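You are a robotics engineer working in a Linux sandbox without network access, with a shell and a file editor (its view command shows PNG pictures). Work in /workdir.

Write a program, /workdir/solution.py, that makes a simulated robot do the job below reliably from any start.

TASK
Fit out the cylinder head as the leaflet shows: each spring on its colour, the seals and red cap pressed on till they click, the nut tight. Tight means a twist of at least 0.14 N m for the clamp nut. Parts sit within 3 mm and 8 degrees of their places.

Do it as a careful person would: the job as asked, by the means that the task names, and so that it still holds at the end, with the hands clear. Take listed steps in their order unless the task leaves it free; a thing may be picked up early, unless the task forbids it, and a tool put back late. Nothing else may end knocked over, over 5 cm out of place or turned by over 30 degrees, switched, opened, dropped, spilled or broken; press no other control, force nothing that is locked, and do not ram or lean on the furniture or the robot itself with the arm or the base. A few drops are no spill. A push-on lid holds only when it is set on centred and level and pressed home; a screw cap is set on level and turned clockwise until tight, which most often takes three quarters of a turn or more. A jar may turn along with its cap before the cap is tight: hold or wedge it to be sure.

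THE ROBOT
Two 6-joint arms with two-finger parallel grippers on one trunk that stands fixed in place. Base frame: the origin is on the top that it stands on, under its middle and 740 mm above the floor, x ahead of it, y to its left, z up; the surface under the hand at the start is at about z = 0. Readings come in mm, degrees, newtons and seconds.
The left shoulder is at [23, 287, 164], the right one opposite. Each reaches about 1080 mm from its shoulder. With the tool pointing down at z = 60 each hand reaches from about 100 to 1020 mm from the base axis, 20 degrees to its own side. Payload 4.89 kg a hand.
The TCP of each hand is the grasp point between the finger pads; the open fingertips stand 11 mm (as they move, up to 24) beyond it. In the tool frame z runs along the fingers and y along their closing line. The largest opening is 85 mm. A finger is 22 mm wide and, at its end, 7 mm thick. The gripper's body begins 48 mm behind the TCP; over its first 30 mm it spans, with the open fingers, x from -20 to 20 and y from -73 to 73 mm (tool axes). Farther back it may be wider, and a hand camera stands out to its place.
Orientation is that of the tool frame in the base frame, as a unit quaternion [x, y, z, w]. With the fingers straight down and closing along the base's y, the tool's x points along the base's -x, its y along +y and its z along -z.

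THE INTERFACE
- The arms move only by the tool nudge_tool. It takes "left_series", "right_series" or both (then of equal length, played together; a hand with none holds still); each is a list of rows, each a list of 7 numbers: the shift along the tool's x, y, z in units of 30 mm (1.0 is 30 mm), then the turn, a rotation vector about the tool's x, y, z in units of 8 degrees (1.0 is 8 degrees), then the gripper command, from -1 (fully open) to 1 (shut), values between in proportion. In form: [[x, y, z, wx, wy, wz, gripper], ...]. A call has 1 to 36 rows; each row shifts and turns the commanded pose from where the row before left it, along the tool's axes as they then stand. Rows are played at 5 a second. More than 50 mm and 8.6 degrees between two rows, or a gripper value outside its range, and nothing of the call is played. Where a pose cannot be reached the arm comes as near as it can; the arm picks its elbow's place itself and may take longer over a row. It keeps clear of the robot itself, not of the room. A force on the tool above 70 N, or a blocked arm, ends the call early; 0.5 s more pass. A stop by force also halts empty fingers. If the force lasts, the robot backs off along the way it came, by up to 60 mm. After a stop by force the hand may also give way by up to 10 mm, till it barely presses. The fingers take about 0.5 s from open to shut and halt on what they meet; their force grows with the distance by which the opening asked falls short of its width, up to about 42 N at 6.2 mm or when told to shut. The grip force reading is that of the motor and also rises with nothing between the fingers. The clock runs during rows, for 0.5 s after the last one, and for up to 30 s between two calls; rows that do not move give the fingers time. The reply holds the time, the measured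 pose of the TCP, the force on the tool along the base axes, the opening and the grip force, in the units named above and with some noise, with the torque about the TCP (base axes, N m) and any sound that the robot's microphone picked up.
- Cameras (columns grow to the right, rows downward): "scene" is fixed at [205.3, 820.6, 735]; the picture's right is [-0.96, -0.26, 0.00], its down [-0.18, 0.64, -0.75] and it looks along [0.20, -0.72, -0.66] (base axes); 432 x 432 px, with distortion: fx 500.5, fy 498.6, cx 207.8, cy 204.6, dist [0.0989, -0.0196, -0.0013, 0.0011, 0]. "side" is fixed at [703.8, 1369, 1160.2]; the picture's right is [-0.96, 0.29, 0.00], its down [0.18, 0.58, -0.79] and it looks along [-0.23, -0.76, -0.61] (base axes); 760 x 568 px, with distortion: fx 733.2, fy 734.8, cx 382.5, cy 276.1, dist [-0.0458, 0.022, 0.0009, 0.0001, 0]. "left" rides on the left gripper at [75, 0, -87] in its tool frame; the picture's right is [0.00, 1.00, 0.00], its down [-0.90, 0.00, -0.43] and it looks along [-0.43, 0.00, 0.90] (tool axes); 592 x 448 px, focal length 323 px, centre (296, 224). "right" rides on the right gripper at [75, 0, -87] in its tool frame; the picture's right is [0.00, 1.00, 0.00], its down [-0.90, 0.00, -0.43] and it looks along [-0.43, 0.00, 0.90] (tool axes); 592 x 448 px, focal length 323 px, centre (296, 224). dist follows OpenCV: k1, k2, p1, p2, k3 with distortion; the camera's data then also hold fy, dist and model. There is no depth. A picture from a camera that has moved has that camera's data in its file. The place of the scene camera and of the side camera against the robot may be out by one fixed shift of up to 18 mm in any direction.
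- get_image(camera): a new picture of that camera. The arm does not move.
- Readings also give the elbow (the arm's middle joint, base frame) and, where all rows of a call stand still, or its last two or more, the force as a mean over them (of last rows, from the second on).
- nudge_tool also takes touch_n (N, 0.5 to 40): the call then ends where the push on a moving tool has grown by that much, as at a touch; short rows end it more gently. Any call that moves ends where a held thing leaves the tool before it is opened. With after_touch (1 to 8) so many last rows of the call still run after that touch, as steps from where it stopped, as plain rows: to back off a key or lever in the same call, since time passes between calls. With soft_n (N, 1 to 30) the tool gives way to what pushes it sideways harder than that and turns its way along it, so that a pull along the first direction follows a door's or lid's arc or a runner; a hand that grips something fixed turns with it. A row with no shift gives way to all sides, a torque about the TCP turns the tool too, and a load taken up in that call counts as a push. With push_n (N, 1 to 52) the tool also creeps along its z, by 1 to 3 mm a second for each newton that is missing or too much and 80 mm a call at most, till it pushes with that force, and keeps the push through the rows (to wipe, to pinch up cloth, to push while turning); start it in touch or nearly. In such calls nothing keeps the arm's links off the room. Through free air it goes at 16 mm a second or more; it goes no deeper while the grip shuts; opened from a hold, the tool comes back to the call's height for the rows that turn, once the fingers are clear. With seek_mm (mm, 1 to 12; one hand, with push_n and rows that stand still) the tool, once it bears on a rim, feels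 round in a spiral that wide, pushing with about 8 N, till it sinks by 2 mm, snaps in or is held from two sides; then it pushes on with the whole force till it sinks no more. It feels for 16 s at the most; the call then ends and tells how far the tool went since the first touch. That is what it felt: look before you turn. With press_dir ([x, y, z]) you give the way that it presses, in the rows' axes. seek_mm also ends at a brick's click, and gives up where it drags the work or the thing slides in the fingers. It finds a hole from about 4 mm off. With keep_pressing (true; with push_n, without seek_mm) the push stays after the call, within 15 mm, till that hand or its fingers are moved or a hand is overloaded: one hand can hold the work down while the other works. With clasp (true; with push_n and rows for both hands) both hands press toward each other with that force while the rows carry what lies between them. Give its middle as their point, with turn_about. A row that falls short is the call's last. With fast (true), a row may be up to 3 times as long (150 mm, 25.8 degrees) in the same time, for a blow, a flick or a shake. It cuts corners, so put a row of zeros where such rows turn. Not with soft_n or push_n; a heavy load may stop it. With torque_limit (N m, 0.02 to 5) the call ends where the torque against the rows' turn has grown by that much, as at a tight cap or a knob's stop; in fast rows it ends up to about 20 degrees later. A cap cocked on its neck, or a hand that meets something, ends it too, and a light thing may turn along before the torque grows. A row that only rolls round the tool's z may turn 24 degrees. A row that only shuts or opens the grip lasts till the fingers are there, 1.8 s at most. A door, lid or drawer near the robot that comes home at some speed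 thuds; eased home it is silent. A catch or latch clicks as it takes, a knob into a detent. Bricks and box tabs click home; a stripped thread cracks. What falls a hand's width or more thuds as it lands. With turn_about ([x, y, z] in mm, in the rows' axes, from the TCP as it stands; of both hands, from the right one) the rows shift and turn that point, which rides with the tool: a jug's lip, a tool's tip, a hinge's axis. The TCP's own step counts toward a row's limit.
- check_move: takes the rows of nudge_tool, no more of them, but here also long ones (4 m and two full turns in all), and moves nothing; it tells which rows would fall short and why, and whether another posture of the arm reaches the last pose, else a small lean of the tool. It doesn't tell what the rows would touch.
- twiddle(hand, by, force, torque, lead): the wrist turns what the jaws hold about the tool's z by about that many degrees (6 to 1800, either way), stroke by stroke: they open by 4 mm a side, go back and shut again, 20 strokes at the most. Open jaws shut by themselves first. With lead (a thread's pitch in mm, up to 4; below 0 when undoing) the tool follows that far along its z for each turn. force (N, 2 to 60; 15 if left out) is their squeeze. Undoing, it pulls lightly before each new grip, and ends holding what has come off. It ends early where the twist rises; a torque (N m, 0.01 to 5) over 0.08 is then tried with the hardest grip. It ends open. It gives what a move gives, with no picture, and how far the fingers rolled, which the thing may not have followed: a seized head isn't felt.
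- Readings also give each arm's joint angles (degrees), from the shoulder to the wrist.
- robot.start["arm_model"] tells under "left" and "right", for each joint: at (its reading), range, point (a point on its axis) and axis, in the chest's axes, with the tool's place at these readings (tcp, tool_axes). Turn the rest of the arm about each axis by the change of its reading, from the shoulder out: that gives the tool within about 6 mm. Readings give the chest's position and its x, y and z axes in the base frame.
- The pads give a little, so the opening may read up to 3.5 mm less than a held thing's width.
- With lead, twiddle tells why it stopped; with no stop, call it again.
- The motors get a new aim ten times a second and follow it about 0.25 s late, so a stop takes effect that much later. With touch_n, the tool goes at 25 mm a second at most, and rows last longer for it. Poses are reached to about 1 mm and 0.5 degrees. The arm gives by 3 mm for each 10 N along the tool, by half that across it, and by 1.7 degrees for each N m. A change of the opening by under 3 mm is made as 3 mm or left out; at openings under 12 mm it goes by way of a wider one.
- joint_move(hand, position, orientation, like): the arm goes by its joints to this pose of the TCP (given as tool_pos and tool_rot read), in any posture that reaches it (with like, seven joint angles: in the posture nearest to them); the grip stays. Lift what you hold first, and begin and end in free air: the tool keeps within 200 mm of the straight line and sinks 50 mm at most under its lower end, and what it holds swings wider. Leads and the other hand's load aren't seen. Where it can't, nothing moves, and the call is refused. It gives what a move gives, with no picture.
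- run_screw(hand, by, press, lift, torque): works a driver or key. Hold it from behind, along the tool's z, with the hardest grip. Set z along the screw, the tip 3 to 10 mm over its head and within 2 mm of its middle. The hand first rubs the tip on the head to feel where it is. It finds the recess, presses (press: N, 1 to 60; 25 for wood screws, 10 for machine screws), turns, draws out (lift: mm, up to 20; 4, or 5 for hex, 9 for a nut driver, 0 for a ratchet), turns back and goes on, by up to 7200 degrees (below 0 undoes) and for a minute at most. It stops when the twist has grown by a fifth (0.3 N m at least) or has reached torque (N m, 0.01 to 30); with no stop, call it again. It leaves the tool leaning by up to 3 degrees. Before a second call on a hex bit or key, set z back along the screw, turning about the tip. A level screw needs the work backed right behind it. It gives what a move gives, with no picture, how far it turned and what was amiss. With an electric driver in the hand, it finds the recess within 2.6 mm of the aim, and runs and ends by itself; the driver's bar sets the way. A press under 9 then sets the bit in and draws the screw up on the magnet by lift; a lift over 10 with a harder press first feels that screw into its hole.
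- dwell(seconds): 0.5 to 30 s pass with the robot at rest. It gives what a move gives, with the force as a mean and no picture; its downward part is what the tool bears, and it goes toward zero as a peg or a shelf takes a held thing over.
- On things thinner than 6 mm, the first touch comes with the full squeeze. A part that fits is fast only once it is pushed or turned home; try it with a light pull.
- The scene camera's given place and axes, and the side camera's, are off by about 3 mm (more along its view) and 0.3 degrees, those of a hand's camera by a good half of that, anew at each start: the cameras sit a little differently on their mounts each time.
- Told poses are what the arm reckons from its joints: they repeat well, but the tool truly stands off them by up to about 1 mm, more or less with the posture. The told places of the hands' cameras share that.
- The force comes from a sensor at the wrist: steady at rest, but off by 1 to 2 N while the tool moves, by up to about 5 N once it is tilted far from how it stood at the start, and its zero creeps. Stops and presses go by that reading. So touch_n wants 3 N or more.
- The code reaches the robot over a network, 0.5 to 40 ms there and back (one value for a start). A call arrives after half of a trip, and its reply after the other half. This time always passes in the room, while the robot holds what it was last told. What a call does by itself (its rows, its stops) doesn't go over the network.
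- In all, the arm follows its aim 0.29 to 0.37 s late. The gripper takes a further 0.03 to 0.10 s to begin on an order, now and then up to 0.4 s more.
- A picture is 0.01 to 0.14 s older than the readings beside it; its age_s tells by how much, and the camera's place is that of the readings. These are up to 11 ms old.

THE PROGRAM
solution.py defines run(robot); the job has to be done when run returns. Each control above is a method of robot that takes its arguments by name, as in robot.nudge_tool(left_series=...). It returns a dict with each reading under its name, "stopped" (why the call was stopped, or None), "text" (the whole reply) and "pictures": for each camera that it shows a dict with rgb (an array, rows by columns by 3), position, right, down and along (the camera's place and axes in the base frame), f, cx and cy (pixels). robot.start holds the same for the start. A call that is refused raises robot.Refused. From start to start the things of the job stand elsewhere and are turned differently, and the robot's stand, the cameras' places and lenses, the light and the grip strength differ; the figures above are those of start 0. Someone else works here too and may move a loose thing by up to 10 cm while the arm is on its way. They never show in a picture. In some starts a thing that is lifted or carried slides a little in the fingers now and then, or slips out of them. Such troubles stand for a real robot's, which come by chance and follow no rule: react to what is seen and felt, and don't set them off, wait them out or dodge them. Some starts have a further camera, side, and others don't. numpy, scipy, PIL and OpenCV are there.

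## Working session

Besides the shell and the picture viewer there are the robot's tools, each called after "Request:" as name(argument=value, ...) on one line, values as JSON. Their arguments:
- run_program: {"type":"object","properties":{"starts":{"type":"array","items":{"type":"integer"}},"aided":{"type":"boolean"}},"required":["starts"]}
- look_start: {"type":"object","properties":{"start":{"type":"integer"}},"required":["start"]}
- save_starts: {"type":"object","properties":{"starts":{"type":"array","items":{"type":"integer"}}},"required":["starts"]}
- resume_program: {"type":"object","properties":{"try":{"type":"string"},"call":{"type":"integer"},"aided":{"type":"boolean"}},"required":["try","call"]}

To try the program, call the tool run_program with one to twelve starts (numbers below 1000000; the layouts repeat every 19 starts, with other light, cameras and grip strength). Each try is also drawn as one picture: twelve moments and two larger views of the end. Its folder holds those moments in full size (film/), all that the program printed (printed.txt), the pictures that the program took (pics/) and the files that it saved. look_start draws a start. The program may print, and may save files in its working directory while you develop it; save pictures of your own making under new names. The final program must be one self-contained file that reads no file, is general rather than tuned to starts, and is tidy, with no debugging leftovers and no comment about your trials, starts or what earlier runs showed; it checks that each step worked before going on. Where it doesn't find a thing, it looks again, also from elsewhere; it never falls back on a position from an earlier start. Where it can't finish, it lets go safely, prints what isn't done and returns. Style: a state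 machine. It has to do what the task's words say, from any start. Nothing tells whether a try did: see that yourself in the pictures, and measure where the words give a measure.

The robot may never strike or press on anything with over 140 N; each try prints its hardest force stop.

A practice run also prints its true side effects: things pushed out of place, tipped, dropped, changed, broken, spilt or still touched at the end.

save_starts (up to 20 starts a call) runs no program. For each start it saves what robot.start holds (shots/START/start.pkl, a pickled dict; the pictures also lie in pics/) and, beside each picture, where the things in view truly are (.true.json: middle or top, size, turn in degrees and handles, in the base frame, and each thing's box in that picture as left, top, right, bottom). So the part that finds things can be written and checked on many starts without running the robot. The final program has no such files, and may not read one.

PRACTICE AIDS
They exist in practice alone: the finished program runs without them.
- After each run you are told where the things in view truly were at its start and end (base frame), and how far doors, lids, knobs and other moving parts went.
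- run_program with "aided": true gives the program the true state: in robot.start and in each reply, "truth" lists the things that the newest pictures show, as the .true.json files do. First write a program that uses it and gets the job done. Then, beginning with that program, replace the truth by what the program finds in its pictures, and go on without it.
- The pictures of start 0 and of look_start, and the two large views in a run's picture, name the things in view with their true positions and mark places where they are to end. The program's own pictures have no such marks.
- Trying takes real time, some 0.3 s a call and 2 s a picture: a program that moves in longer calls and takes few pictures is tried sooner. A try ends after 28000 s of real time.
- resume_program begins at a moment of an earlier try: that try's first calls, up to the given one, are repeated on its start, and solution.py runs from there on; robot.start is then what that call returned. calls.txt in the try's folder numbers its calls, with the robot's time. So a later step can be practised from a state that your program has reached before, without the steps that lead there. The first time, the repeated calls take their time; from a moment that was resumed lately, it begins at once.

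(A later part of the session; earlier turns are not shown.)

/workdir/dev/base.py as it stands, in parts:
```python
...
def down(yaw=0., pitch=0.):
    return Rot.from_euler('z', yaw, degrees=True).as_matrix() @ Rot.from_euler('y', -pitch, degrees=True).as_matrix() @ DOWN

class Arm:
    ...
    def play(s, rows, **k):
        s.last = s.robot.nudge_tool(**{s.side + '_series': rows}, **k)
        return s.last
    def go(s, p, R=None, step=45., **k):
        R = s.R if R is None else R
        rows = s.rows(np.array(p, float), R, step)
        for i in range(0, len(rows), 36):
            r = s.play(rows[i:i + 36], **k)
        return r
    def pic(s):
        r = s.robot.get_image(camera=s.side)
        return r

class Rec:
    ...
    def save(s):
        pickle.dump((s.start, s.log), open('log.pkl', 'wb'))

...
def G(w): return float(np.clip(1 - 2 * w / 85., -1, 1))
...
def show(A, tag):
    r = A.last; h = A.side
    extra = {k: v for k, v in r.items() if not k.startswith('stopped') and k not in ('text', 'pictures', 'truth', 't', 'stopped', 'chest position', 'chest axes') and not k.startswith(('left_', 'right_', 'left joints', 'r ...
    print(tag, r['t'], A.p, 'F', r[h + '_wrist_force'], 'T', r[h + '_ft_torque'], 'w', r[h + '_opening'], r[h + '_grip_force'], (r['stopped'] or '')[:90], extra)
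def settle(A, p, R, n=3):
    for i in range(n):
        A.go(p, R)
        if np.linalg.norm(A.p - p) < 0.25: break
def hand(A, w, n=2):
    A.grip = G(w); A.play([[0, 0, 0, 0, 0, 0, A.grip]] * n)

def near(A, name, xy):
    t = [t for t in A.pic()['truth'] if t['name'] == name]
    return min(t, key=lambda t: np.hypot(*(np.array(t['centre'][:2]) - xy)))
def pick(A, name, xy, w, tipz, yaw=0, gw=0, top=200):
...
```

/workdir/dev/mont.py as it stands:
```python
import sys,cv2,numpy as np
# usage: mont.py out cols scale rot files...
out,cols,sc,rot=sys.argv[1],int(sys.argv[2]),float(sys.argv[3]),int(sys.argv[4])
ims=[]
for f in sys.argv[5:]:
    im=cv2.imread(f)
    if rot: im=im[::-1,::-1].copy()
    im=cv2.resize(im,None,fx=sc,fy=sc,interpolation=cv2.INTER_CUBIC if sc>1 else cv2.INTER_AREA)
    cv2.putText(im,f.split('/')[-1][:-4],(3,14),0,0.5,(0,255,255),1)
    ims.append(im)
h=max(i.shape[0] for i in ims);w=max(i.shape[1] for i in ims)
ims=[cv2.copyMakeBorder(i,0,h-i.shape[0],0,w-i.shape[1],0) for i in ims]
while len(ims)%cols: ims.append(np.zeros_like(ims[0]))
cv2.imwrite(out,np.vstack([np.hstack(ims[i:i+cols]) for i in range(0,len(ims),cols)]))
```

Request:
resume_program(try="runs/009_start0", call=320, aided=true)

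```text
start 0: the program ran to its end; ended at 455 s after 71 calls; force stops 0; side effects: vh nut is still touched; picture: runs/010_start0/film.png
truly, at the start (base frame, mm): inlet spring middle [229.0, -37.0, 22.0], turned -68.0 degrees; valve retainer middle [476.0, 170.0, 6.0], turned -164.0 degrees; inlet spring middle [445.0, 452.0, 22.0], turned -93.0 degrees; valve retainer middle [199.0, 127.0, 6.0], turned 91.0 degrees; exhaust spring middle [244.0, 260.0, 22.0], turned 145.0 degrees; valve retainer middle [223.0, 75.0, 6.0], turned 156.0 degrees; exhaust spring middle [277.0, 405.0, 22.0], turned -110.0 degrees; valve retainer middle [366.0, 279.0, 6.0], turned 25.0 degrees; pencil injector middle [450.0, -190.0, 76.0], turned -90.0 degrees; injector clamp middle [305.0, -195.0, 5.0], turned -149.0 degrees; stem seal middle [488.0, -276.0, 8.0], turned -37.0 degrees; stem seal middle [157.0, -75.0, 8.0], turned 38.0 degrees; stem seal middle [226.0, -400.0, 8.0], turned 121.0 degrees; stem seal middle [404.0, -392.0, 8.0], turned -156.0 degrees; clamp nut middle [543.0, -127.0, 7.0], turned 173.0 degrees; injector cap middle [467.0, -120.0, 9.0], turned 103.0 degrees
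truly, at the end (base frame, mm): inlet spring middle [402.0, 35.0, 82.0], turned -69.0 degrees; valve retainer middle [402.0, 35.0, 104.0], turned -164.0 degrees; inlet spring middle [387.0, 510.0, 22.0], turned -89.0 degrees; valve retainer middle [337.0, 35.0, 90.0], turned 91.0 degrees; exhaust spring middle [402.0, -35.0, 82.0], turned 144.0 degrees; valve retainer middle [402.0, -35.0, 104.0], turned 157.0 degrees; exhaust spring middle [338.0, -35.0, 82.0], turned -108.0 degrees; valve retainer middle [338.0, -35.0, 104.0], turned 24.0 degrees; pencil injector middle [369.0, 0.0, 82.0], turned -90.0 degrees; injector clamp middle [339.0, 0.0, 115.0], turned -91.0 degrees; stem seal middle [402.0, 35.0, 77.0], turned -36.0 degrees; stem seal middle [338.0, 35.0, 77.0], turned 36.0 degrees; stem seal middle [226.0, -400.0, 8.0], turned 121.0 degrees; stem seal middle [337.0, -35.0, 77.0], turned -147.0 degrees; clamp nut middle [308.0, 0.0, 141.0], turned 173.0 degrees; injector cap middle [467.0, -120.0, 9.0], turned 103.0 degrees
grip pencil injector 390.0 [ 450.4 -190.5  136.2] F [-0.3, -0.2, -0.2] T [0.01, -0.01, -0.01] w 14.0 41.3  {}
lift 391.2 [ 449.3 -189.8  270.4] F [-0.1, 0.0, -3.1] T [0.0, 0.0, -0.02] w 14.0 41.6  {}
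hover 399.1 [369.5  -0.  222.8] F [0.1, -0.1, -2.5] T [0.04, 0.01, -0.01] w 14.0 41.6  {}
touch 405.7 [369.6   0.6 142.3] F [-0.1, 0.4, -2.3] T [0.0, -0.05, 0.0] w 14.0 41.6 stopped in row 30 (right hand): the force on the tool changed by as much as was asked; the {}
touch 406.8 [369.7   0.6 142.3] F [0.2, 0.3, -2.7] T [0.02, -0.02, -0.01] w 14.0 41.6 stopped in row 3 (right hand): the force on the tool changed by as much as was asked; the  {}
push 408.4 [369.6   0.6 142.3] F [0.5, -0.3, 3.9] T [-0.05, 0.01, 0.0] w 14.0 42.4  {}
{'name': 'pencil injector', 'centre': [369.0, 0.0, 82.0], 'size': [26.0, 26.0, 144.0], 'yaw': -90.0, 'tilt': 0, 'foot_top_z': [10.0, 154.0]}
{'name': 'injector clamp', 'centre': [305.0, -195.0, 5.0], 'size': [26.0, 86.0, 10.0], 'yaw': -149.0, 'tilt': 0, 'foot_top_z': [0.0, 10.0]}
grip injector clamp 421.7 [ 305.2 -195.5   25.9] F [-0.4, 0.2, 0.9] T [0.0, 0.05, 0.03] w 17.7 42.6  {}
lift 423.3 [ 305.  -194.8  220.2] F [0.1, 0.2, -1.6] T [-0.04, 0.03, -0.02] w 17.7 41.5  {}
hover 428.3 [ 3.402e+02 -1.000e-01  1.853e+02] F [0.1, 0.2, -1.4] T [-0.02, 0.02, 0.0] w 17.7 41.9  {}
touch 432.6 [339.6  -0.  136. ] F [0.1, 0.0, 0.3] T [-0.01, -0.02, -0.01] w 17.7 41.7 stopped in row 19 (right hand): the force on the tool changed by as much as was asked; the {}
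touch 433.6 [339.6  -0.  136. ] F [0.1, -0.2, 0.3] T [0.02, -0.02, -0.02] w 17.7 42.0 stopped in row 3 (right hand): the force on the tool changed by as much as was asked; the  {}
push 435.3 [3.396e+02 1.000e-01 1.359e+02] F [-2.0, -0.7, 7.1] T [-0.08, -0.09, -0.03] w 17.7 41.5  {}
{'name': 'injector clamp', 'centre': [339.0, 0.0, 115.0], 'size': [26.0, 86.0, 10.0], 'yaw': -91.0, 'tilt': 0, 'foot_top_z': [110.0, 120.0]}
grip clamp nut 447.1 [ 542.3 -127.    27.4] F [-0.1, 0.5, -0.3] T [-0.08, 0.01, 0.0] w 19.2 42.0  {}
lift 448.8 [ 543.5 -127.6  220.1] F [0.0, 0.2, -1.0] T [-0.03, 0.01, -0.03] w 19.2 41.9  {}
hover 451.8 [ 3.08e+02 -1.00e-01  1.65e+02] F [0.1, -0.1, -0.8] T [0.02, 0.03, -0.01] w 19.2 41.5  {}
touch 453.1 [307.6   0.4 162.3] F [-0.5, 0.9, -0.2] T [-0.05, 0.03, -0.01] w 19.2 42.0 stopped in row 4 (right hand): the force on the tool changed by as much as was asked; the  {}
push 454.9 [307.6   0.4 162.2] F [-2.5, 1.8, 4.9] T [0.08, 0.07, -0.01] w 19.2 42.0  {}
```

```bash
cd /workdir; D=$(ls -d runs/*/ | tail -1); cat $D/printed.txt | cut -c1-220 | head -8; tail -1 $D/calls.txt; python3 dev/mont.py dev/v.png 5 0.68 1 $(ls $D/pics/*.png | grep -v 000_ | tail -20)
```

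```text
grip pencil injector 390.0 [ 450.4 -190.5  136.2] F [-0.3, -0.2, -0.2] T [0.01, -0.01, -0.01] w 14.0 41.3  {}
lift 391.2 [ 449.3 -189.8  270.4] F [-0.1, 0.0, -3.1] T [0.0, 0.0, -0.02] w 14.0 41.6  {}
hover 399.1 [369.5  -0.  222.8] F [0.1, -0.1, -2.5] T [0.04, 0.01, -0.01] w 14.0 41.6  {}
touch 405.7 [369.6   0.6 142.3] F [-0.1, 0.4, -2.3] T [0.0, -0.05, 0.0] w 14.0 41.6 stopped in row 30 (right hand): the force on the tool changed by as much as was asked; the {}
touch 406.8 [369.7   0.6 142.3] F [0.2, 0.3, -2.7] T [0.02, -0.02, -0.01] w 14.0 41.6 stopped in row 3 (right hand): the force on the tool changed by as much as was asked; the  {}
push 408.4 [369.6   0.6 142.3] F [0.5, -0.3, 3.9] T [-0.05, 0.01, 0.0] w 14.0 42.4  {}
{'name': 'pencil injector', 'centre': [369.0, 0.0, 82.0], 'size': [26.0, 26.0, 144.0], 'yaw': -90.0, 'tilt': 0, 'foot_top_z': [10.0, 154.0]}
{'name': 'injector clamp', 'centre': [305.0, -195.0, 5.0], 'size': [26.0, 86.0, 10.0], 'yaw': -149.0, 'tilt': 0, 'foot_top_z': [0.0, 10.0]}
391 454.9 s nudge_tool
```

View /workdir/dev/v.png

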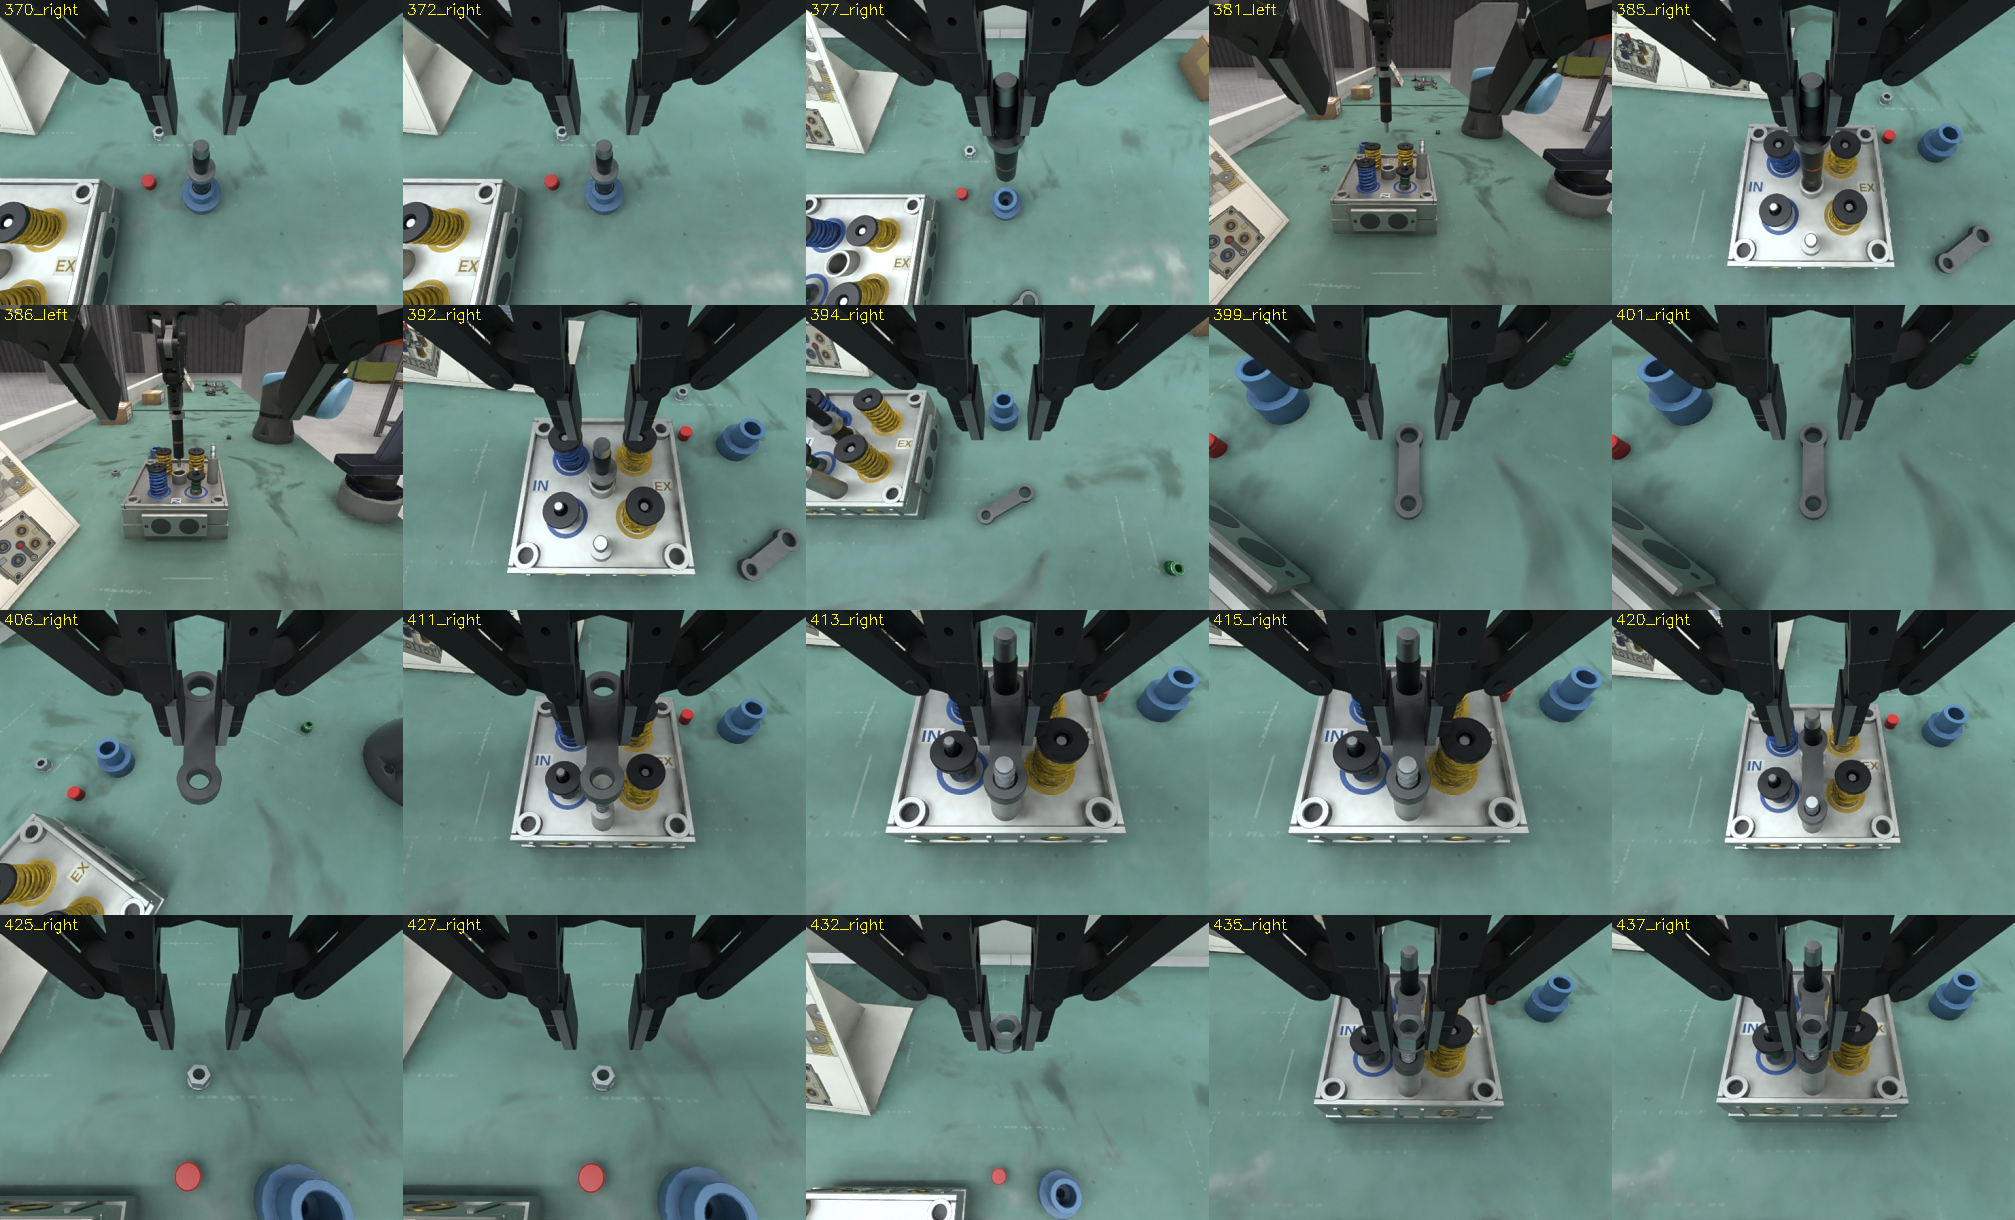

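```bash
cd /workdir; cat dev/base.py > solution.py; cat >> solution.py <<'E'

def run(robot):
    robot = Rec(robot)
    r = robot.dwell(seconds=0.5)
    L, A = Arm(robot, 'left'), Arm(robot, 'right')
    L.last = A.last = r; A.grip = 1
    v = (308, 0)
    for i in range(8):
        A.last = r = robot.twiddle(hand='right', by=720, force=20, torque=0.25, lead=1.5); show(A, 'tw')
        print(r['right_tool_rot'], near(A, 'clamp nut', v))
        if i == 0: print(r['text'][:200], '...', r['text'][-500:])
        if r['stopped']: break
    print(r['text'][:300], '...', r['text'][-500:])
    A.grip = G(30)
    A.go([*v, 220])
    name = 'injector cap'; v = (370, 0)
    pick(A, name, np.array([467, -120]), 18, 3.5, yaw=30, top=220); A.pic()
    A.go([*v, 220], down(0)); settle(A, np.array([*v, 188.]), down(0)); show(A, 'hover'); A.pic()
    A.go([*v, 150], step=2, touch_n=4); show(A, 'touch'); A.pic()
    for f in (5, 10, 15, 20, 25, 30, 35, 40):
        A.play([[0,0,0,0,0,0,A.grip]] * 5, push_n=f); show(A, 'push %d' % f)
        if 'heard' in A.last: break
    hand(A, 30); A.go([*v, 200]); print(near(A, name, v))
    robot.save()
E
```

```text
(no output)
```

Request:
resume_program(try="runs/010_start0", call=391, aided=true)

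```text
start 0: the program ran to its end; ended at 655 s after 39 calls; force stops 1, the hardest at 87 N; side effects: none; picture: runs/011_start0/film.png
truly, at the start (base frame, mm): inlet spring middle [229.0, -37.0, 22.0], turned -68.0 degrees; valve retainer middle [476.0, 170.0, 6.0], turned -164.0 degrees; inlet spring middle [445.0, 452.0, 22.0], turned -93.0 degrees; valve retainer middle [199.0, 127.0, 6.0], turned 91.0 degrees; exhaust spring middle [244.0, 260.0, 22.0], turned 145.0 degrees; valve retainer middle [223.0, 75.0, 6.0], turned 156.0 degrees; exhaust spring middle [277.0, 405.0, 22.0], turned -110.0 degrees; valve retainer middle [366.0, 279.0, 6.0], turned 25.0 degrees; pencil injector middle [450.0, -190.0, 76.0], turned -90.0 degrees; injector clamp middle [305.0, -195.0, 5.0], turned -149.0 degrees; stem seal middle [488.0, -276.0, 8.0], turned -37.0 degrees; stem seal middle [157.0, -75.0, 8.0], turned 38.0 degrees; stem seal middle [226.0, -400.0, 8.0], turned 121.0 degrees; stem seal middle [404.0, -392.0, 8.0], turned -156.0 degrees; clamp nut middle [543.0, -127.0, 7.0], turned 173.0 degrees; injector cap middle [467.0, -120.0, 9.0], turned 103.0 degrees
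truly, at the end (base frame, mm): inlet spring middle [401.0, 35.0, 82.0], turned -67.0 degrees; valve retainer middle [401.0, 35.0, 104.0], turned -163.0 degrees; inlet spring middle [387.0, 510.0, 22.0], turned -89.0 degrees; valve retainer middle [336.0, 34.0, 90.0], turned 92.0 degrees; exhaust spring middle [402.0, -34.0, 82.0], turned 146.0 degrees; valve retainer middle [403.0, -34.0, 104.0], turned 158.0 degrees; exhaust spring middle [338.0, -36.0, 82.0], turned -107.0 degrees; valve retainer middle [338.0, -36.0, 104.0], turned 25.0 degrees; pencil injector middle [369.0, 0.0, 82.0], turned -88.0 degrees; injector clamp middle [339.0, -1.0, 115.0], turned -89.0 degrees; stem seal middle [337.0, 35.0, 77.0], turned 38.0 degrees; clamp nut middle [307.0, -1.0, 127.0], turned 46.0 degrees; injector cap middle [467.0, -120.0, 9.0], turned 103.0 degrees; single cylinder head middle [369.0, 0.0, 68.0], turned -89.0 degrees; leaflet middle [658.0, 257.0, 133.0], turned -96.0 degrees
 -1.3]
left_mean force: [0.54, -3.25, -1.29]
left_ft_torque: [0.23, 0.1, -0.05]
left_opening: 85.3
left_grip_force: 0.3
left_joint angles: [-26.5, -35.8, 0.0, 129.9, 73.5, 55.0, -1 ... .1, 146.5]
right_tool_rot: [0.79, 0.613, 0.01, -0.008]
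right_wrist_force: [0.3, 0.5, -0.3]
right_mean force: [0.32, 0.61, -0.29]
right_ft_torque: [-0.06, 0.06, -0.01]
right_opening: 26.0
right_grip_force: 0.0
right_joint angles: [43.2, 3.6, 0.0, 117.5, 122.3, 89.3, 147.5]
right_elbow: [74.0, -396.8, 588.0]
chest position: [-0.0, -0.1, 164.2]
chest axes: [[1.0, 0.0, 0.0], [0.0, 1.0, 0.0], [0.0, 0.0, 1.0]]
fingers rolled: 62.0
strokes: 3
stopped: the twist at the wrist rose to the torque asked for
grip injector cap 630.6 [ 469.5 -118.4   45.2] F [0.2, 0.6, -0.5] T [-0.07, 0.04, -0.02] w 0.0 33.8  {'stops so far': '1, the hardest at 87 N'}
lift 632.1 [ 466.4 -121.2  219.9] F [0.8, 0.4, -0.8] T [-0.04, 0.12, -0.02] w 0.0 33.6  {'stops so far': '1, the hardest at 87 N'}
hover 636.4 [3.699e+02 3.000e-01 1.881e+02] F [0.2, 0.4, 0.0] T [-0.05, 0.05, -0.01] w 0.0 33.4  {'stops so far': '1, the hardest at 87 N'}
touch 638.5 [370.1   1.1 178. ] F [0.4, 0.4, 0.3] T [-0.05, 0.06, 0.01] w 0.0 33.7 stopped in row 8 (right hand): the force on the tool changed by as much as was asked; the  {'stops so far': '1, the hardest at 87 N'}
push 5 640.2 [369.9   0.6 178. ] F [0.7, 1.1, 4.5] T [-0.01, -0.05, 0.01] w 0.0 32.5  {'stops so far': '1, the hardest at 87 N'}
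push 10 641.9 [370.2   0.9 177.9] F [-0.3, 0.0, 9.4] T [-0.06, 0.07, 0.02] w 0.0 32.1  {'stops so far': '1, the hardest at 87 N'}
push 15 643.5 [370.    0.7 177.9] F [-0.4, 1.3, 13.9] T [-0.05, 0.05, 0.0] w 0.0 31.8  {'stops so far': '1, the hardest at 87 N'}
push 20 645.2 [370.1   1.1 177.9] F [-1.0, -1.4, 18.6] T [-0.1, 0.06, 0.0] w 0.0 32.2  {'stops so far': '1, the hardest at 87 N'}
push 25 646.9 [370.3   0.8 177.9] F [-1.2, 0.3, 23.6] T [-0.16, 0.14, -0.01] w 0.0 32.0  {'stops so far': '1, the hardest at 87 N'}
push 30 648.5 [370.2   1.1 177.9] F [-2.4, -2.7, 28.3] T [-0.16, 0.14, 0.0] w 0.0 31.7  {'stops so far': '1, the hardest at 87 N'}
push 35 650.2 [370.4   1.  177.9] F [-3.4, -1.2, 32.8] T [-0.15, 0.18, -0.03] w 0.0 31.8  {'stops so far': '1, the hardest at 87 N'}
push 40 651.9 [370.5   1.1 177.9] F [-4.8, -2.0, 40.1] T [-0.2, 0.23, 0.0] w 0.0 32.1  {'stops so far': '1, the hardest at 87 N'}
{'name': 'injector cap', 'centre': [467.0, -120.0, 9.0], 'size': [18.0, 18.0, 17.0], 'yaw': 103.0, 'tilt': 0, 'foot_top_z': [0.0, 17.0]}
```

```bash
cd /workdir; D=$(ls -d runs/*/ | tail -1); cat $D/printed.txt | cut -c1-520 | head -40; tail -1 $D/calls.txt; python3 dev/mont.py dev/v.png 5 0.68 1 $(ls $D/pics/*.png | grep -v 000_ | tail -15)
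```

```text
tw 504.5 [3.069e+02 3.000e-01 1.541e+02] F [0.0, 0.4, -0.3] T [-0.06, 0.01, -0.01] w 29.9 0.1  {'fingers rolled': 720.0, 'strokes': 6}
[-0.003, 1.0, 0.003, 0.0] {'name': 'clamp nut', 'centre': [307.0, 0.0, 133.0], 'size': [21.0, 21.0, 13.0], 'yaw': 167.0, 'tilt': 0, 'foot_top_z': [126.0, 139.0]}
t: 504.5
left_tool_pos: [330.4, 250.0, 259.8]
left_tool_rot: [0.665, 0.664, -0.242, 0.241]
left_wrist_force: [0.5, -3.2, -1.3]
left_mean force: [0.43, -3.18, -1.15]
left_ft_torque: [0.2, 0.09, -0.03]
 ... 1]
left_elbow: [-159.0, 303.0, 509.0]
right_tool_pos: [306.9, 0.3, 154.1]
right_tool_rot: [-0.003, 1.0, 0.003, 0.0]
right_wrist_force: [0.0, 0.4, -0.3]
right_mean force: [0.11, 0.32, -0.64]
right_ft_torque: [-0.06, 0.01, -0.01]
right_opening: 29.9
right_grip_force: 0.1
right_joint angles: [43.5, 3.5, 0.0, 115.9, 119.6, 89.8, 43.2]
right_elbow: [74.0, -396.8, 588.0]
chest position: [-0.0, -0.1, 164.2]
chest axes: [[1.0, 0.0, 0.0], [0.0, 1.0, 0.0], [0.0, 0.0, 1.0]]
fingers rolled: 720.0
strokes: 6
tw 554.3 [307.3   0.4 150.8] F [0.1, 0.3, -0.3] T [-0.05, 0.02, -0.01] w 29.1 0.0  {'fingers rolled': 720.0, 'strokes': 6}
[-0.005, 1.0, 0.008, 0.005] {'name': 'clamp nut', 'centre': [307.0, 0.0, 130.0], 'size': [21.0, 21.0, 13.0], 'yaw': 151.0, 'tilt': 0, 'foot_top_z': [123.0, 136.0]}
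tw 604.0 [3.068e+02 1.000e-01 1.469e+02] F [-0.1, 0.7, -0.1] T [-0.09, 0.0, -0.01] w 26.0 0.0  {'fingers rolled': 720.0, 'strokes': 6}
[-0.008, 1.0, 0.014, 0.005] {'name': 'clamp nut', 'centre': [307.0, 0.0, 127.0], 'size': [21.0, 21.0, 13.0], 'yaw': 151.0, 'tilt': 0, 'foot_top_z': [120.0, 133.0]}
tw 618.4 [3.069e+02 1.000e-01 1.465e+02] F [0.3, 0.5, -0.3] T [-0.06, 0.06, -0.01] w 26.0 0.0 the twist at the wrist rose to the torque asked for {'fingers rolled': 62.0, 'strokes': 3}
[0.79, 0.613, 0.01, -0.008] {'name': 'clamp nut', 'centre': [307.0, 0.0, 127.0], 'size': [21.0, 21.0, 13.0], 'yaw': 44.0, 'tilt': 0, 'foot_top_z': [120.0, 133.0]}
t: 618.4
left_tool_pos: [330.4, 250.0, 259.8]
left_tool_rot: [0.665, 0.664, -0.242, 0.241]
left_wrist_force: [0.8, -3.4, -1.3]
left_mean force: [0.54, -3.25, -1.29]
left_ft_torque: [0.23, 0.1, -0.05]
left_opening: 85.3
left_grip_force: 0.3
left_joint angles: [-26.5, -35.8, 0.0, 129.9, 73.5, 55.0, -1 ... .1, 146.5]
right_tool_rot: [0.79, 0.613, 0.01, -0.008]
right_wrist_force: [0.3, 0.5, -0.3]
430 654.9 s get_image
```

View /workdir/dev/v.png

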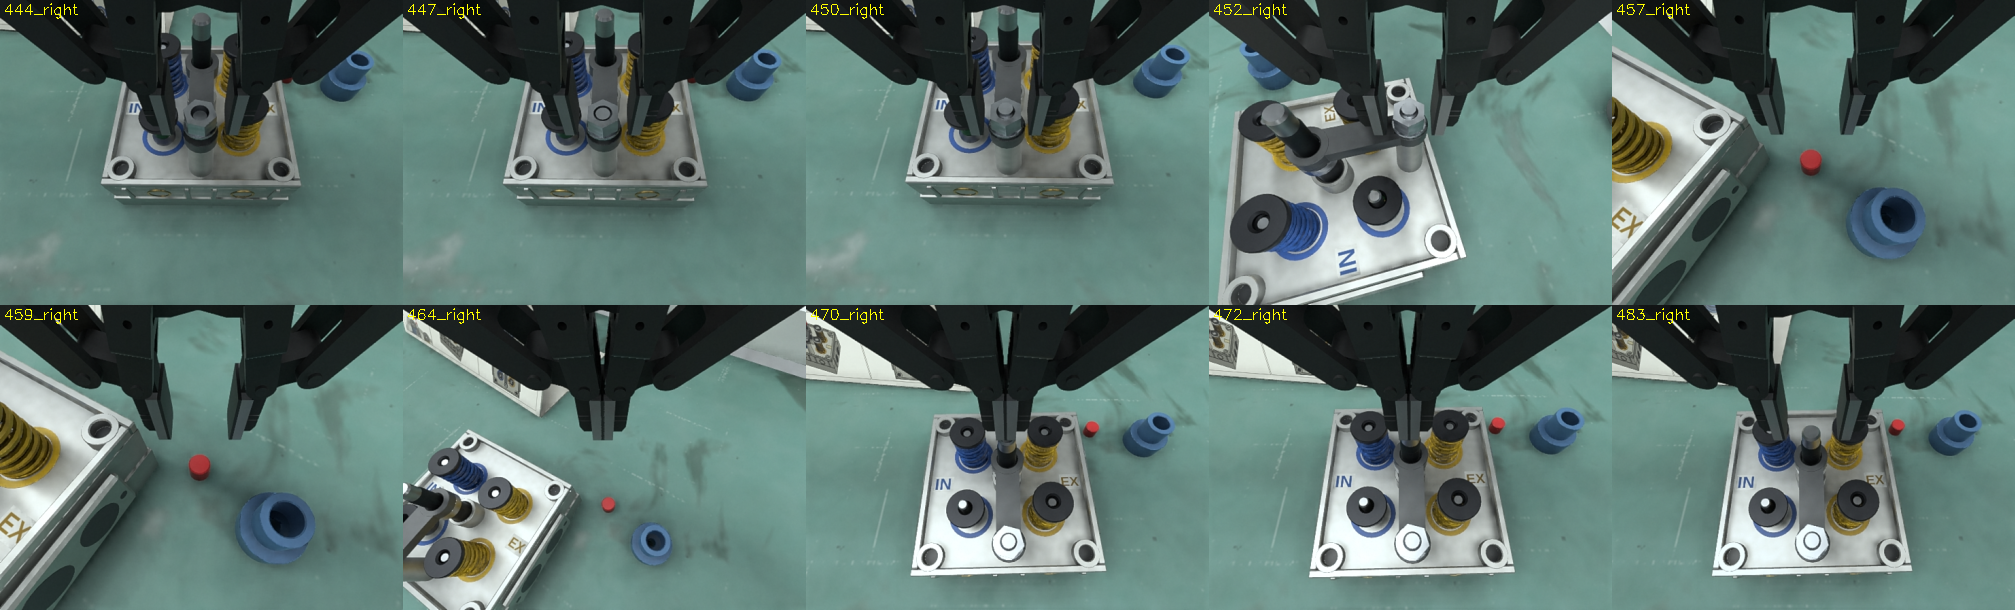

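```bash
cd /workdir; df -h . | tail -1; mkdir -p src; cat > src/a_geom.py <<'E'
import itertools
from collections import namedtuple

import cv2
import numpy as np
from scipy.ndimage import map_coordinates
from scipy.optimize import least_squares
from scipy.spatial.transform import Rotation

# ---------------------------------------------------------------- geometry

DOWN = np.diag([-1.0, 1.0, -1.0])
UP = np.array([0.0, 0.0, 1.0])


def wrap(angle, period=360.0):
    return (angle + period / 2) % period - period / 2


def unit(angle):
    return np.stack([np.cos(np.radians(angle)), np.sin(np.radians(angle))], -1)


def bearing(v):
    return float(np.degrees(np.arctan2(v[1], v[0])))


def turned(xy, angle):
    c, s = unit(angle)
    return np.asarray(xy, float) @ np.array([[c, s], [-s, c]])


def distance(a, b):
    return float(np.hypot(a[0] - b[0], a[1] - b[1]))


def pose(xy, z, yaw, pitch=0.0):
    """A hand pose. At yaw 0 the camera looks ahead; pitch swings the fingers that way."""
    return np.array([xy[0], xy[1], z, yaw, pitch], float)


def axes(at):
    return Rotation.from_euler("ZY", [at[3], -at[4]], degrees=True).as_matrix() @ DOWN


def raised(at, dz):
    return at + [0, 0, dz, 0, 0]


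def line(a, b, step, turn=7.5):
    n = int(np.ceil(max(1, np.linalg.norm((b - a)[:3]) / step, np.hypot(*(b - a)[3:]) / turn)))
    return list(np.linspace(a, b, n + 1)[1:])
E
cat > dev/reach.py <<'E'

class Arm:
    def __init__(self, robot, side):
        self.robot, self.side, self.last, self.grip = robot, side, robot.start, -1.
        self.sign = 1 if side == 'left' else -1
        self.base = np.array([60., 420 * self.sign])
    @property
    def p(s): return np.array(s.last[s.side + '_tool_pos'], float)
    @property
    def R(s): return Rotation.from_quat(s.last[s.side + '_tool_rot']).as_matrix()
    def heading(self, at):
        w = (at[:3] - 242 * axes(at)[:, 2])[:2] - self.base
        return bearing(w) + self.sign * np.degrees(np.arcsin(min(1, 134 / np.hypot(*w))))
    def at(self):
        R = self.R; yaw = bearing(R[:, 1]) - 90
        return pose(self.p, self.p[2], yaw, np.degrees(np.arctan2(R[:2, 2] @ unit(yaw), -R[2, 2])))
    def route(self, b, step=45., turn=7.5):
        def polar(at):
            v = at[:2] - self.base; h = self.heading(at)
            return np.array([np.hypot(*v), bearing(v), at[2], bearing(v) + wrap(at[3] - h) + wrap(h - bearing(v)), at[4]])
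        a, b = polar(self.at()), polar(b); d = b - a
        n = int(np.ceil(max(1, np.linalg.norm([d[0], np.radians(d[1]) * max(a[0], b[0]), d[2]]) / step, np.hypot(d[3], d[4]) / turn)))
        return [pose(self.base + q[0] * unit(q[1]), *q[2:]) for q in np.linspace(a, b, n + 1)[1:]]
    def rows(self, path):
        p, R, out = self.p, self.R, []
        for at in path:
            R2 = axes(at)
            out.append([float(v) for v in (*(R.T @ (at[:3] - p) / 30), *(Rotation.from_matrix(R.T @ R2).as_rotvec(degrees=True) / 8), self.grip)])
            p, R = at[:3], R2
        return out
    def go(self, b):
        path = self.route(b)
        for i in range(0, len(path), 36):
            self.last = self.robot.nudge_tool(**{self.side + '_series': self.rows(path[i:i + 36])})
        return self.last
    def check(self, path):
        return self.robot.check_move(**{self.side + '_series': self.rows(path)})['text']
    def park(self, h, r=330, z=420):
        return pose(self.base + r * unit(h - self.sign * np.degrees(np.arcsin(134 / r))), z, h)

def run(robot):
    L, R = Arm(robot, 'left'), Arm(robot, 'right')
    L.grip = 0.3
    L.go(pose((400, 300), 330, 0))
    for h in (30, 0, -60, -110, -140):
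        r = R.go(R.park(h)); print('park', h, R.p, r['right_joint angles'], r['right_elbow'], r['text'][-100:] if 'short' in r['text'] else '')
        for xy in ((155, -370), (110, -287), (191, -375), (196, -406), (226, -400), (72, -292), (238, -472), (120, -237)):
            away = bearing(np.array(xy) - R.base); res = []
            for yaw, pitch in ((away + 180, 0), (away + 90, 0), (away - 90, 0), (away + 180, 15)):
                g = pose(xy, 26, yaw, pitch); top = pose(np.array(xy) + 60 * unit(away), 200, yaw, pitch)
                t = L.check(L.route(top, 120, 25) + [raised(g, 60), g])
                res.append('ok' if 'every row' in t else t[t.find('(') + 1:][:70].replace('the arm would meet the ', '').replace('degrees', '')[:42])
            print('  ', xy, res)
    R.go(R.park(-40))
    for rr in (170, 185, 200, 215, 230, 250):
        res = []
        for z in (26, 46, 130, 200):
            for yaw in (0, 90, 180):
                at = pose(L.base + rr * unit(-40), z, 0); at[3] = L.heading(at) + yaw * 0.9
                t = L.check(L.route(pose(L.base + 330 * unit(-40), z, at[3]), 120, 25) + [at]); res.append(int('every row' in t))
        print('own', rr, res)
    for xy in ((68, 87), (88, 39), (58, 142), (66, 115), (100, 0), (120, 0)):
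        res = []
        for yaw in (0, -90, 90, -179):
            t = L.check(L.route(pose(xy, 200, yaw), 120, 25) + [pose(xy, 26, yaw)]); res.append('ok' if 'every row' in t else t[t.find('(') + 1:][:70].replace('the arm would meet the ', '')[:42])
        print('post', xy, res)
E
cat src/a_geom.py dev/reach.py > solution.py
```

```text
/dev/vda        252G  1.7G   80G   3% /
```

Request:
run_program(starts=[0], aided=true)

```text
start 0: the program ran to its end; ended at 19 s after 263 calls; force stops 0; side effects: none; picture: runs/012_start0/film.png
truly, at the start (base frame, mm): inlet spring middle [229.0, -37.0, 22.0], turned -68.0 degrees; valve retainer middle [476.0, 170.0, 6.0], turned -164.0 degrees; inlet spring middle [445.0, 452.0, 22.0], turned -93.0 degrees; valve retainer middle [199.0, 127.0, 6.0], turned 91.0 degrees; exhaust spring middle [244.0, 260.0, 22.0], turned 145.0 degrees; valve retainer middle [223.0, 75.0, 6.0], turned 156.0 degrees; exhaust spring middle [277.0, 405.0, 22.0], turned -110.0 degrees; valve retainer middle [366.0, 279.0, 6.0], turned 25.0 degrees; pencil injector middle [450.0, -190.0, 76.0], turned -90.0 degrees; injector clamp middle [305.0, -195.0, 5.0], turned -149.0 degrees; stem seal middle [488.0, -276.0, 8.0], turned -37.0 degrees; stem seal middle [157.0, -75.0, 8.0], turned 38.0 degrees; stem seal middle [226.0, -400.0, 8.0], turned 121.0 degrees; stem seal middle [404.0, -392.0, 8.0], turned -156.0 degrees; clamp nut middle [543.0, -127.0, 7.0], turned 173.0 degrees; injector cap middle [467.0, -120.0, 9.0], turned 103.0 degrees
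truly, at the end (base frame, mm): inlet spring middle [229.0, -37.0, 22.0], turned -68.0 degrees; valve retainer middle [476.0, 170.0, 6.0], turned -164.0 degrees; inlet spring middle [445.0, 452.0, 22.0], turned -93.0 degrees; valve retainer middle [199.0, 127.0, 6.0], turned 91.0 degrees; exhaust spring middle [244.0, 260.0, 22.0], turned 145.0 degrees; valve retainer middle [223.0, 75.0, 6.0], turned 156.0 degrees; exhaust spring middle [277.0, 405.0, 22.0], turned -110.0 degrees; valve retainer middle [366.0, 279.0, 6.0], turned 25.0 degrees; pencil injector middle [450.0, -190.0, 76.0], turned -90.0 degrees; injector clamp middle [305.0, -195.0, 5.0], turned -149.0 degrees; stem seal middle [488.0, -276.0, 8.0], turned -37.0 degrees; stem seal middle [157.0, -75.0, 8.0], turned 38.0 degrees; stem seal middle [226.0, -400.0, 8.0], turned 121.0 degrees; stem seal middle [404.0, -392.0, 8.0], turned -156.0 degrees; clamp nut middle [543.0, -127.0, 7.0], turned 173.0 degrees; injector cap middle [467.0, -120.0, 9.0], turned 103.0 degrees
w 7: other arm; short by 41.0 mm and 5.0', 'row 7: other arm; short by 41.0 mm and 3.0', 'row 8: other arm; short by 72.0 mm and 13.']
   (72, -292) ['row 7: other arm; short by 26.0 mm and 3.0', 'row 7: other arm; short by 26.0 mm and 6.0', 'row 7: other arm; short by 26.0 mm and 0.0', 'ok']
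   (238, -472) ['row 9: other arm; short by 89.0 mm and 17.', 'row 9: other arm; short by 89.0 mm and 7.0', 'row 9: other arm; short by 89.0 mm and 9.0', 'row 9: joint 3 at its end (1 is at the sho']
   (120, -237) ['ok', 'ok', 'ok', 'ok']
park -140 [ -84.6 -716.8  420.5] [-139.9, -24.2, 0.0, 97.8, 73.6, 90.1, 0.0] [198.0, -313.0, 552.1] 
   (155, -370) ['row 8: other arm; short by 114.0 mm and 20', 'row 9: other arm; short by 24.0 mm and 7.0', 'row 8: other arm; short by 114.0 mm and 8.', 'row 8: other arm; short by 22.0 mm and 4.0']
   (110, -287) ['ok', 'row 10: other arm; short by 4.0 mm and 0.0', 'row 8: other arm; short by 4.0 mm and 0.0 ', 'ok']
   (191, -375) ['row 8: other arm; short by 90.0 mm and 16.', 'row 8: other arm; short by 90.0 mm and 11.', 'row 8: other arm; short by 90.0 mm and 7.0', 'row 8: other arm; short by 22.0 mm and 4.0']
   (196, -406) ['row 8: other arm; short by 20.0 mm and 4.0', 'row 8: other arm; short by 20.0 mm and 2.0', 'row 8: other arm; short by 20.0 mm and 2.0', 'row 9: other arm; short by 54.0 mm and 10.']
   (226, -400) ['row 8: other arm; short by 98.0 mm and 18.', 'row 8: other arm; short by 98.0 mm and 10.', 'row 8: other arm; short by 98.0 mm and 9.0', 'row 8: other arm; short by 24.0 mm and 5.0']
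   (72, -292) ['row 10: other arm; short by 56.0 mm and 0.', 'row 9: other arm; short by 23.0 mm and 0.0', 'row 9: other arm; short by 23.0 mm and 0.0', 'ok']
   (238, -472) ['row 9: other arm; short by 46.0 mm and 9.0', 'row 9: other arm; short by 45.0 mm and 3.0', 'row 9: other arm; short by 45.0 mm and 5.0', 'row 9: joint 3 at its end (1 is at the sho']
   (120, -237) ['ok', 'ok', 'ok', 'ok']
own 170 [0, 0, 0, 0, 0, 0, 0, 0, 0, 1, 0, 0]
own 185 [0, 0, 0, 0, 0, 0, 0, 0, 0, 1, 1, 0]
own 200 [0, 0, 0, 0, 0, 0, 0, 1, 0, 1, 1, 0]
own 215 [0, 0, 0, 0, 0, 0, 1, 1, 1, 1, 1, 1]
own 230 [0, 0, 0, 1, 0, 1, 1, 1, 1, 1, 1, 1]
own 250 [1, 1, 1, 1, 1, 1, 1, 1, 1, 1, 1, 1]
post (68, 87) ['ok', 'ok', 'ok', 'ok']
post (88, 39) ['ok', 'ok', 'ok', 'ok']
post (58, 142) ['ok', 'ok', 'ok', 'ok']
post (66, 115) ['ok', 'ok', 'ok', 'ok']
post (100, 0) ["row 6: robot's body; short by 39.0 mm and ", 'ok', 'ok', 'ok']
post (120, 0) ['ok', 'ok', 'ok', 'ok']
```

```bash
cd /workdir; D=$(ls -d runs/*/ | tail -1); cat $D/printed.txt | cut -c1-220 | head -40
```

```text
park 30 [ 253.7 -153.7  419.5] [29.8, -24.4, 0.0, 98.0, 73.7, 89.9, 0.0] [-96.1, -501.1, 551.1] 
   (155, -370) ['row 6: other arm; short by 37.0 mm and 7.0', 'row 8: other arm; short by 79.0 mm and 23.', 'row 6: other arm; short by 37.0 mm and 3.0', 'row 7: other arm; short by 59.0 mm and 10.']
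   (110, -287) ['row 5: other arm; short by 28.0 mm and 4.0', 'row 7: other arm; short by 74.0 mm and 21.', 'row 5: other arm; short by 28.0 mm and 1.0', 'row 6: other arm; short by 79.0 mm and 12.']
   (191, -375) ['row 6: other arm; short by 15.0 mm and 3.0', 'row 6: other arm; short by 16.0 mm and 2.0', 'row 6: other arm; short by 14.0 mm and 1.0', 'row 7: other arm; short by 19.0 mm and 4.0']
   (196, -406) ['row 7: other arm; short by 45.0 mm and 9.0', 'row 7: other arm; short by 45.0 mm and 5.0', 'row 7: other arm; short by 45.0 mm and 4.0', 'row 8: other arm; short by 45.0 mm and 8.0']
   (226, -400) ['row 7: other arm; short by 101.0 mm and 19', 'row 7: other arm; short by 101.0 mm and 11', 'row 7: other arm; short by 101.0 mm and 10', 'row 8: other arm; short by 117.0 mm and 22']
   (72, -292) ['row 6: other arm; short by 80.0 mm and 10.', 'row 6: other arm; short by 80.0 mm and 20.', 'row 6: other arm; short by 80.0 mm and 0.0', 'row 6: other arm; short by 48.0 mm and 6.0']
   (238, -472) ['row 9: joint 3 at its end (1 is at the sho', 'row 9: joint 3 at its end (1 is at the sho', 'row 9: joint 3 at its end (1 is at the sho', 'row 9: joint 3 at its end (1 is at the sho']
   (120, -237) ['row 6: other arm; short by 76.0 mm and 13.', 'row 6: other arm; short by 6.0 mm and 2.0 ', 'row 6: other arm; short by 76.0 mm and 2.0', 'row 6: other arm; short by 45.0 mm and 7.0']
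park 0 [ 362.8 -285.1  421. ] [0.0, -23.8, 0.0, 97.4, 73.3, 89.9, -0.3] [-112.1, -413.0, 553.0] 
   (155, -370) ['row 6: other arm; short by 18.0 mm and 3.0', 'row 8: other arm; short by 59.0 mm and 17.', 'row 6: other arm; short by 17.0 mm and 1.0', 'row 7: other arm; short by 72.0 mm and 13.']
   (110, -287) ['row 7: other arm; short by 15.0 mm and 2.0', 'row 9: other arm; short by 19.0 mm and 5.0', 'row 7: other arm; short by 20.0 mm and 1.0', 'row 7: other arm; short by 20.0 mm and 3.0']
   (191, -375) ['row 6: other arm; short by 19.0 mm and 4.0', 'row 6: other arm; short by 19.0 mm and 3.0', 'row 6: other arm; short by 19.0 mm and 2.0', 'row 7: other arm; short by 76.0 mm and 14.']
   (196, -406) ['row 7: other arm; short by 60.0 mm and 12.', 'row 7: other arm; short by 60.0 mm and 6.0', 'row 7: other arm; short by 60.0 mm and 6.0', 'row 7: other arm; short by 8.0 mm and 2.0 ']
   (226, -400) ['row 6: other arm; short by 14.0 mm and 3.0', 'row 6: other arm; short by 14.0 mm and 2.0', 'row 6: other arm; short by 14.0 mm and 1.0', 'row 7: other arm; short by 69.0 mm and 13.']
   (72, -292) ['row 8: other arm; short by 63.0 mm and 7.0', 'row 8: other arm; short by 57.0 mm and 13.', 'row 8: other arm; short by 60.0 mm and 0.0', 'row 8: other arm; short by 62.0 mm and 7.0']
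   (238, -472) ['row 8: other arm; short by 88.0 mm and 18.', 'row 8: other arm; short by 88.0 mm and 7.0', 'row 8: other arm; short by 88.0 mm and 9.0', 'row 8: other arm; short by 38.0 mm and 8.0']
   (120, -237) ['row 8: other arm; short by 87.0 mm and 0.0', 'row 9: other arm; short by 110.0 mm and 0.', 'row 8: other arm; short by 110.0 mm and 0.', 'row 8: other arm; short by 59.0 mm and 0.0']
park -60 [ 325.3 -614.5  420.9] [-60.4, -24.6, 0.0, 98.0, 73.7, 89.8, -0.3] [-20.9, -262.9, 550.9] 
   (155, -370) ['row 8: other arm; short by 98.0 mm and 17.', 'row 9: other arm; short by 13.0 mm and 4.0', 'row 8: other arm; short by 105.0 mm and 7.', 'row 8: other arm; short by 81.0 mm and 14.']
   (110, -287) ['row 6: other arm; short by 18.0 mm and 3.0', 'row 8: other arm; short by 42.0 mm and 11.', 'row 6: other arm; short by 18.0 mm and 0.0', 'row 7: other arm; short by 83.0 mm and 12.']
   (191, -375) ['row 8: other arm; short by 48.0 mm and 9.0', 'row 8: other arm; short by 71.0 mm and 9.0', 'row 8: other arm; short by 74.0 mm and 6.0', 'row 8: other arm; short by 45.0 mm and 8.0']
   (196, -406) ['row 9: other arm; short by 32.0 mm and 6.0', 'row 9: other arm; short by 63.0 mm and 7.0', 'row 9: other arm; short by 62.0 mm and 5.0', 'row 9: other arm; short by 40.0 mm and 7.0']
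   (226, -400) ['row 9: other arm; short by 110.0 mm and 0.', 'row 9: other arm; short by 126.0 mm and 0.', 'row 9: other arm; short by 126.0 mm and 0.', 'row 9: other arm; short by 119.0 mm and 0.']
   (72, -292) ['row 7: other arm; short by 77.0 mm and 9.0', 'row 7: other arm; short by 76.0 mm and 18.', 'row 7: other arm; short by 77.0 mm and 0.0', 'row 7: other arm; short by 48.0 mm and 6.0']
   (238, -472) ['row 9: joint 3 at its end (1 is at the sho', 'row 9: joint 3 at its end (1 is at the sho', 'row 9: joint 3 at its end (1 is at the sho', 'row 9: joint 3 at its end (1 is at the sho']
   (120, -237) ['row 7: other arm; short by 97.0 mm and 15.', 'row 7: other arm; short by 9.0 mm and 3.0 ', 'row 7: other arm; short by 97.0 mm and 3.0', 'row 7: other arm; short by 26.0 mm and 4.0']
park -110 [  82.9 -749.   420.4] [-110.1, -24.5, 0.0, 98.0, 73.8, 89.8, 0.0] [127.0, -256.9, 550.9] 
   (155, -370) ['row 7: other arm; short by 67.0 mm and 12.', 'row 8: other arm; short by 3.0 mm and 1.0 ', 'row 7: other arm; short by 67.0 mm and 5.0', 'row 8: other arm; short by 111.0 mm and 19']
   (110, -287) ['row 7: other arm; short by 85.0 mm and 13.', 'row 9: other arm; short by 85.0 mm and 22.', 'row 7: other arm; short by 85.0 mm and 2.0', 'ok']
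   (191, -375) ['row 7: other arm; short by 51.0 mm and 10.', 'row 7: other arm; short by 51.0 mm and 7.0', 'row 7: other arm; short by 51.0 mm and 4.0', 'row 8: other arm; short by 93.0 mm and 16.']
   (196, -406) ['row 8: other arm; short by 81.0 mm and 16.', 'row 8: other arm; short by 81.0 mm and 8.0', 'row 8: other arm; short by 81.0 mm and 7.0', 'row 9: other arm; short by 106.0 mm and 19']
   (226, -400) ['row 7: other arm; short by 40.0 mm and 8.0', 'row 7: other arm; short by 41.0 mm and 5.0', 'row 7: other arm; short by 41.0 mm and 3.0', 'row 8: other arm; short by 72.0 mm and 13.']
   (72, -292) ['row 7: other arm; short by 26.0 mm and 3.0', 'row 7: other arm; short by 26.0 mm and 6.0', 'row 7: other arm; short by 26.0 mm and 0.0', 'ok']
   (238, -472) ['row 9: other arm; short by 89.0 mm and 17.', 'row 9: other arm; short by 89.0 mm and 7.0', 'row 9: other arm; short by 89.0 mm and 9.0', 'row 9: joint 3 at its end (1 is at the sho']
   (120, -237) ['ok', 'ok', 'ok', 'ok']
park -140 [ -84.6 -716.8  420.5] [-139.9, -24.2, 0.0, 97.8, 73.6, 90.1, 0.0] [198.0, -313.0, 552.1] 
   (155, -370) ['row 8: other arm; short by 114.0 mm and 20', 'row 9: other arm; short by 24.0 mm and 7.0', 'row 8: other arm; short by 114.0 mm and 8.', 'row 8: other arm; short by 22.0 mm and 4.0']
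   (110, -287) ['ok', 'row 10: other arm; short by 4.0 mm and 0.0', 'row 8: other arm; short by 4.0 mm and 0.0 ', 'ok']
   (191, -375) ['row 8: other arm; short by 90.0 mm and 16.', 'row 8: other arm; short by 90.0 mm and 11.', 'row 8: other arm; short by 90.0 mm and 7.0', 'row 8: other arm; short by 22.0 mm and 4.0']
```

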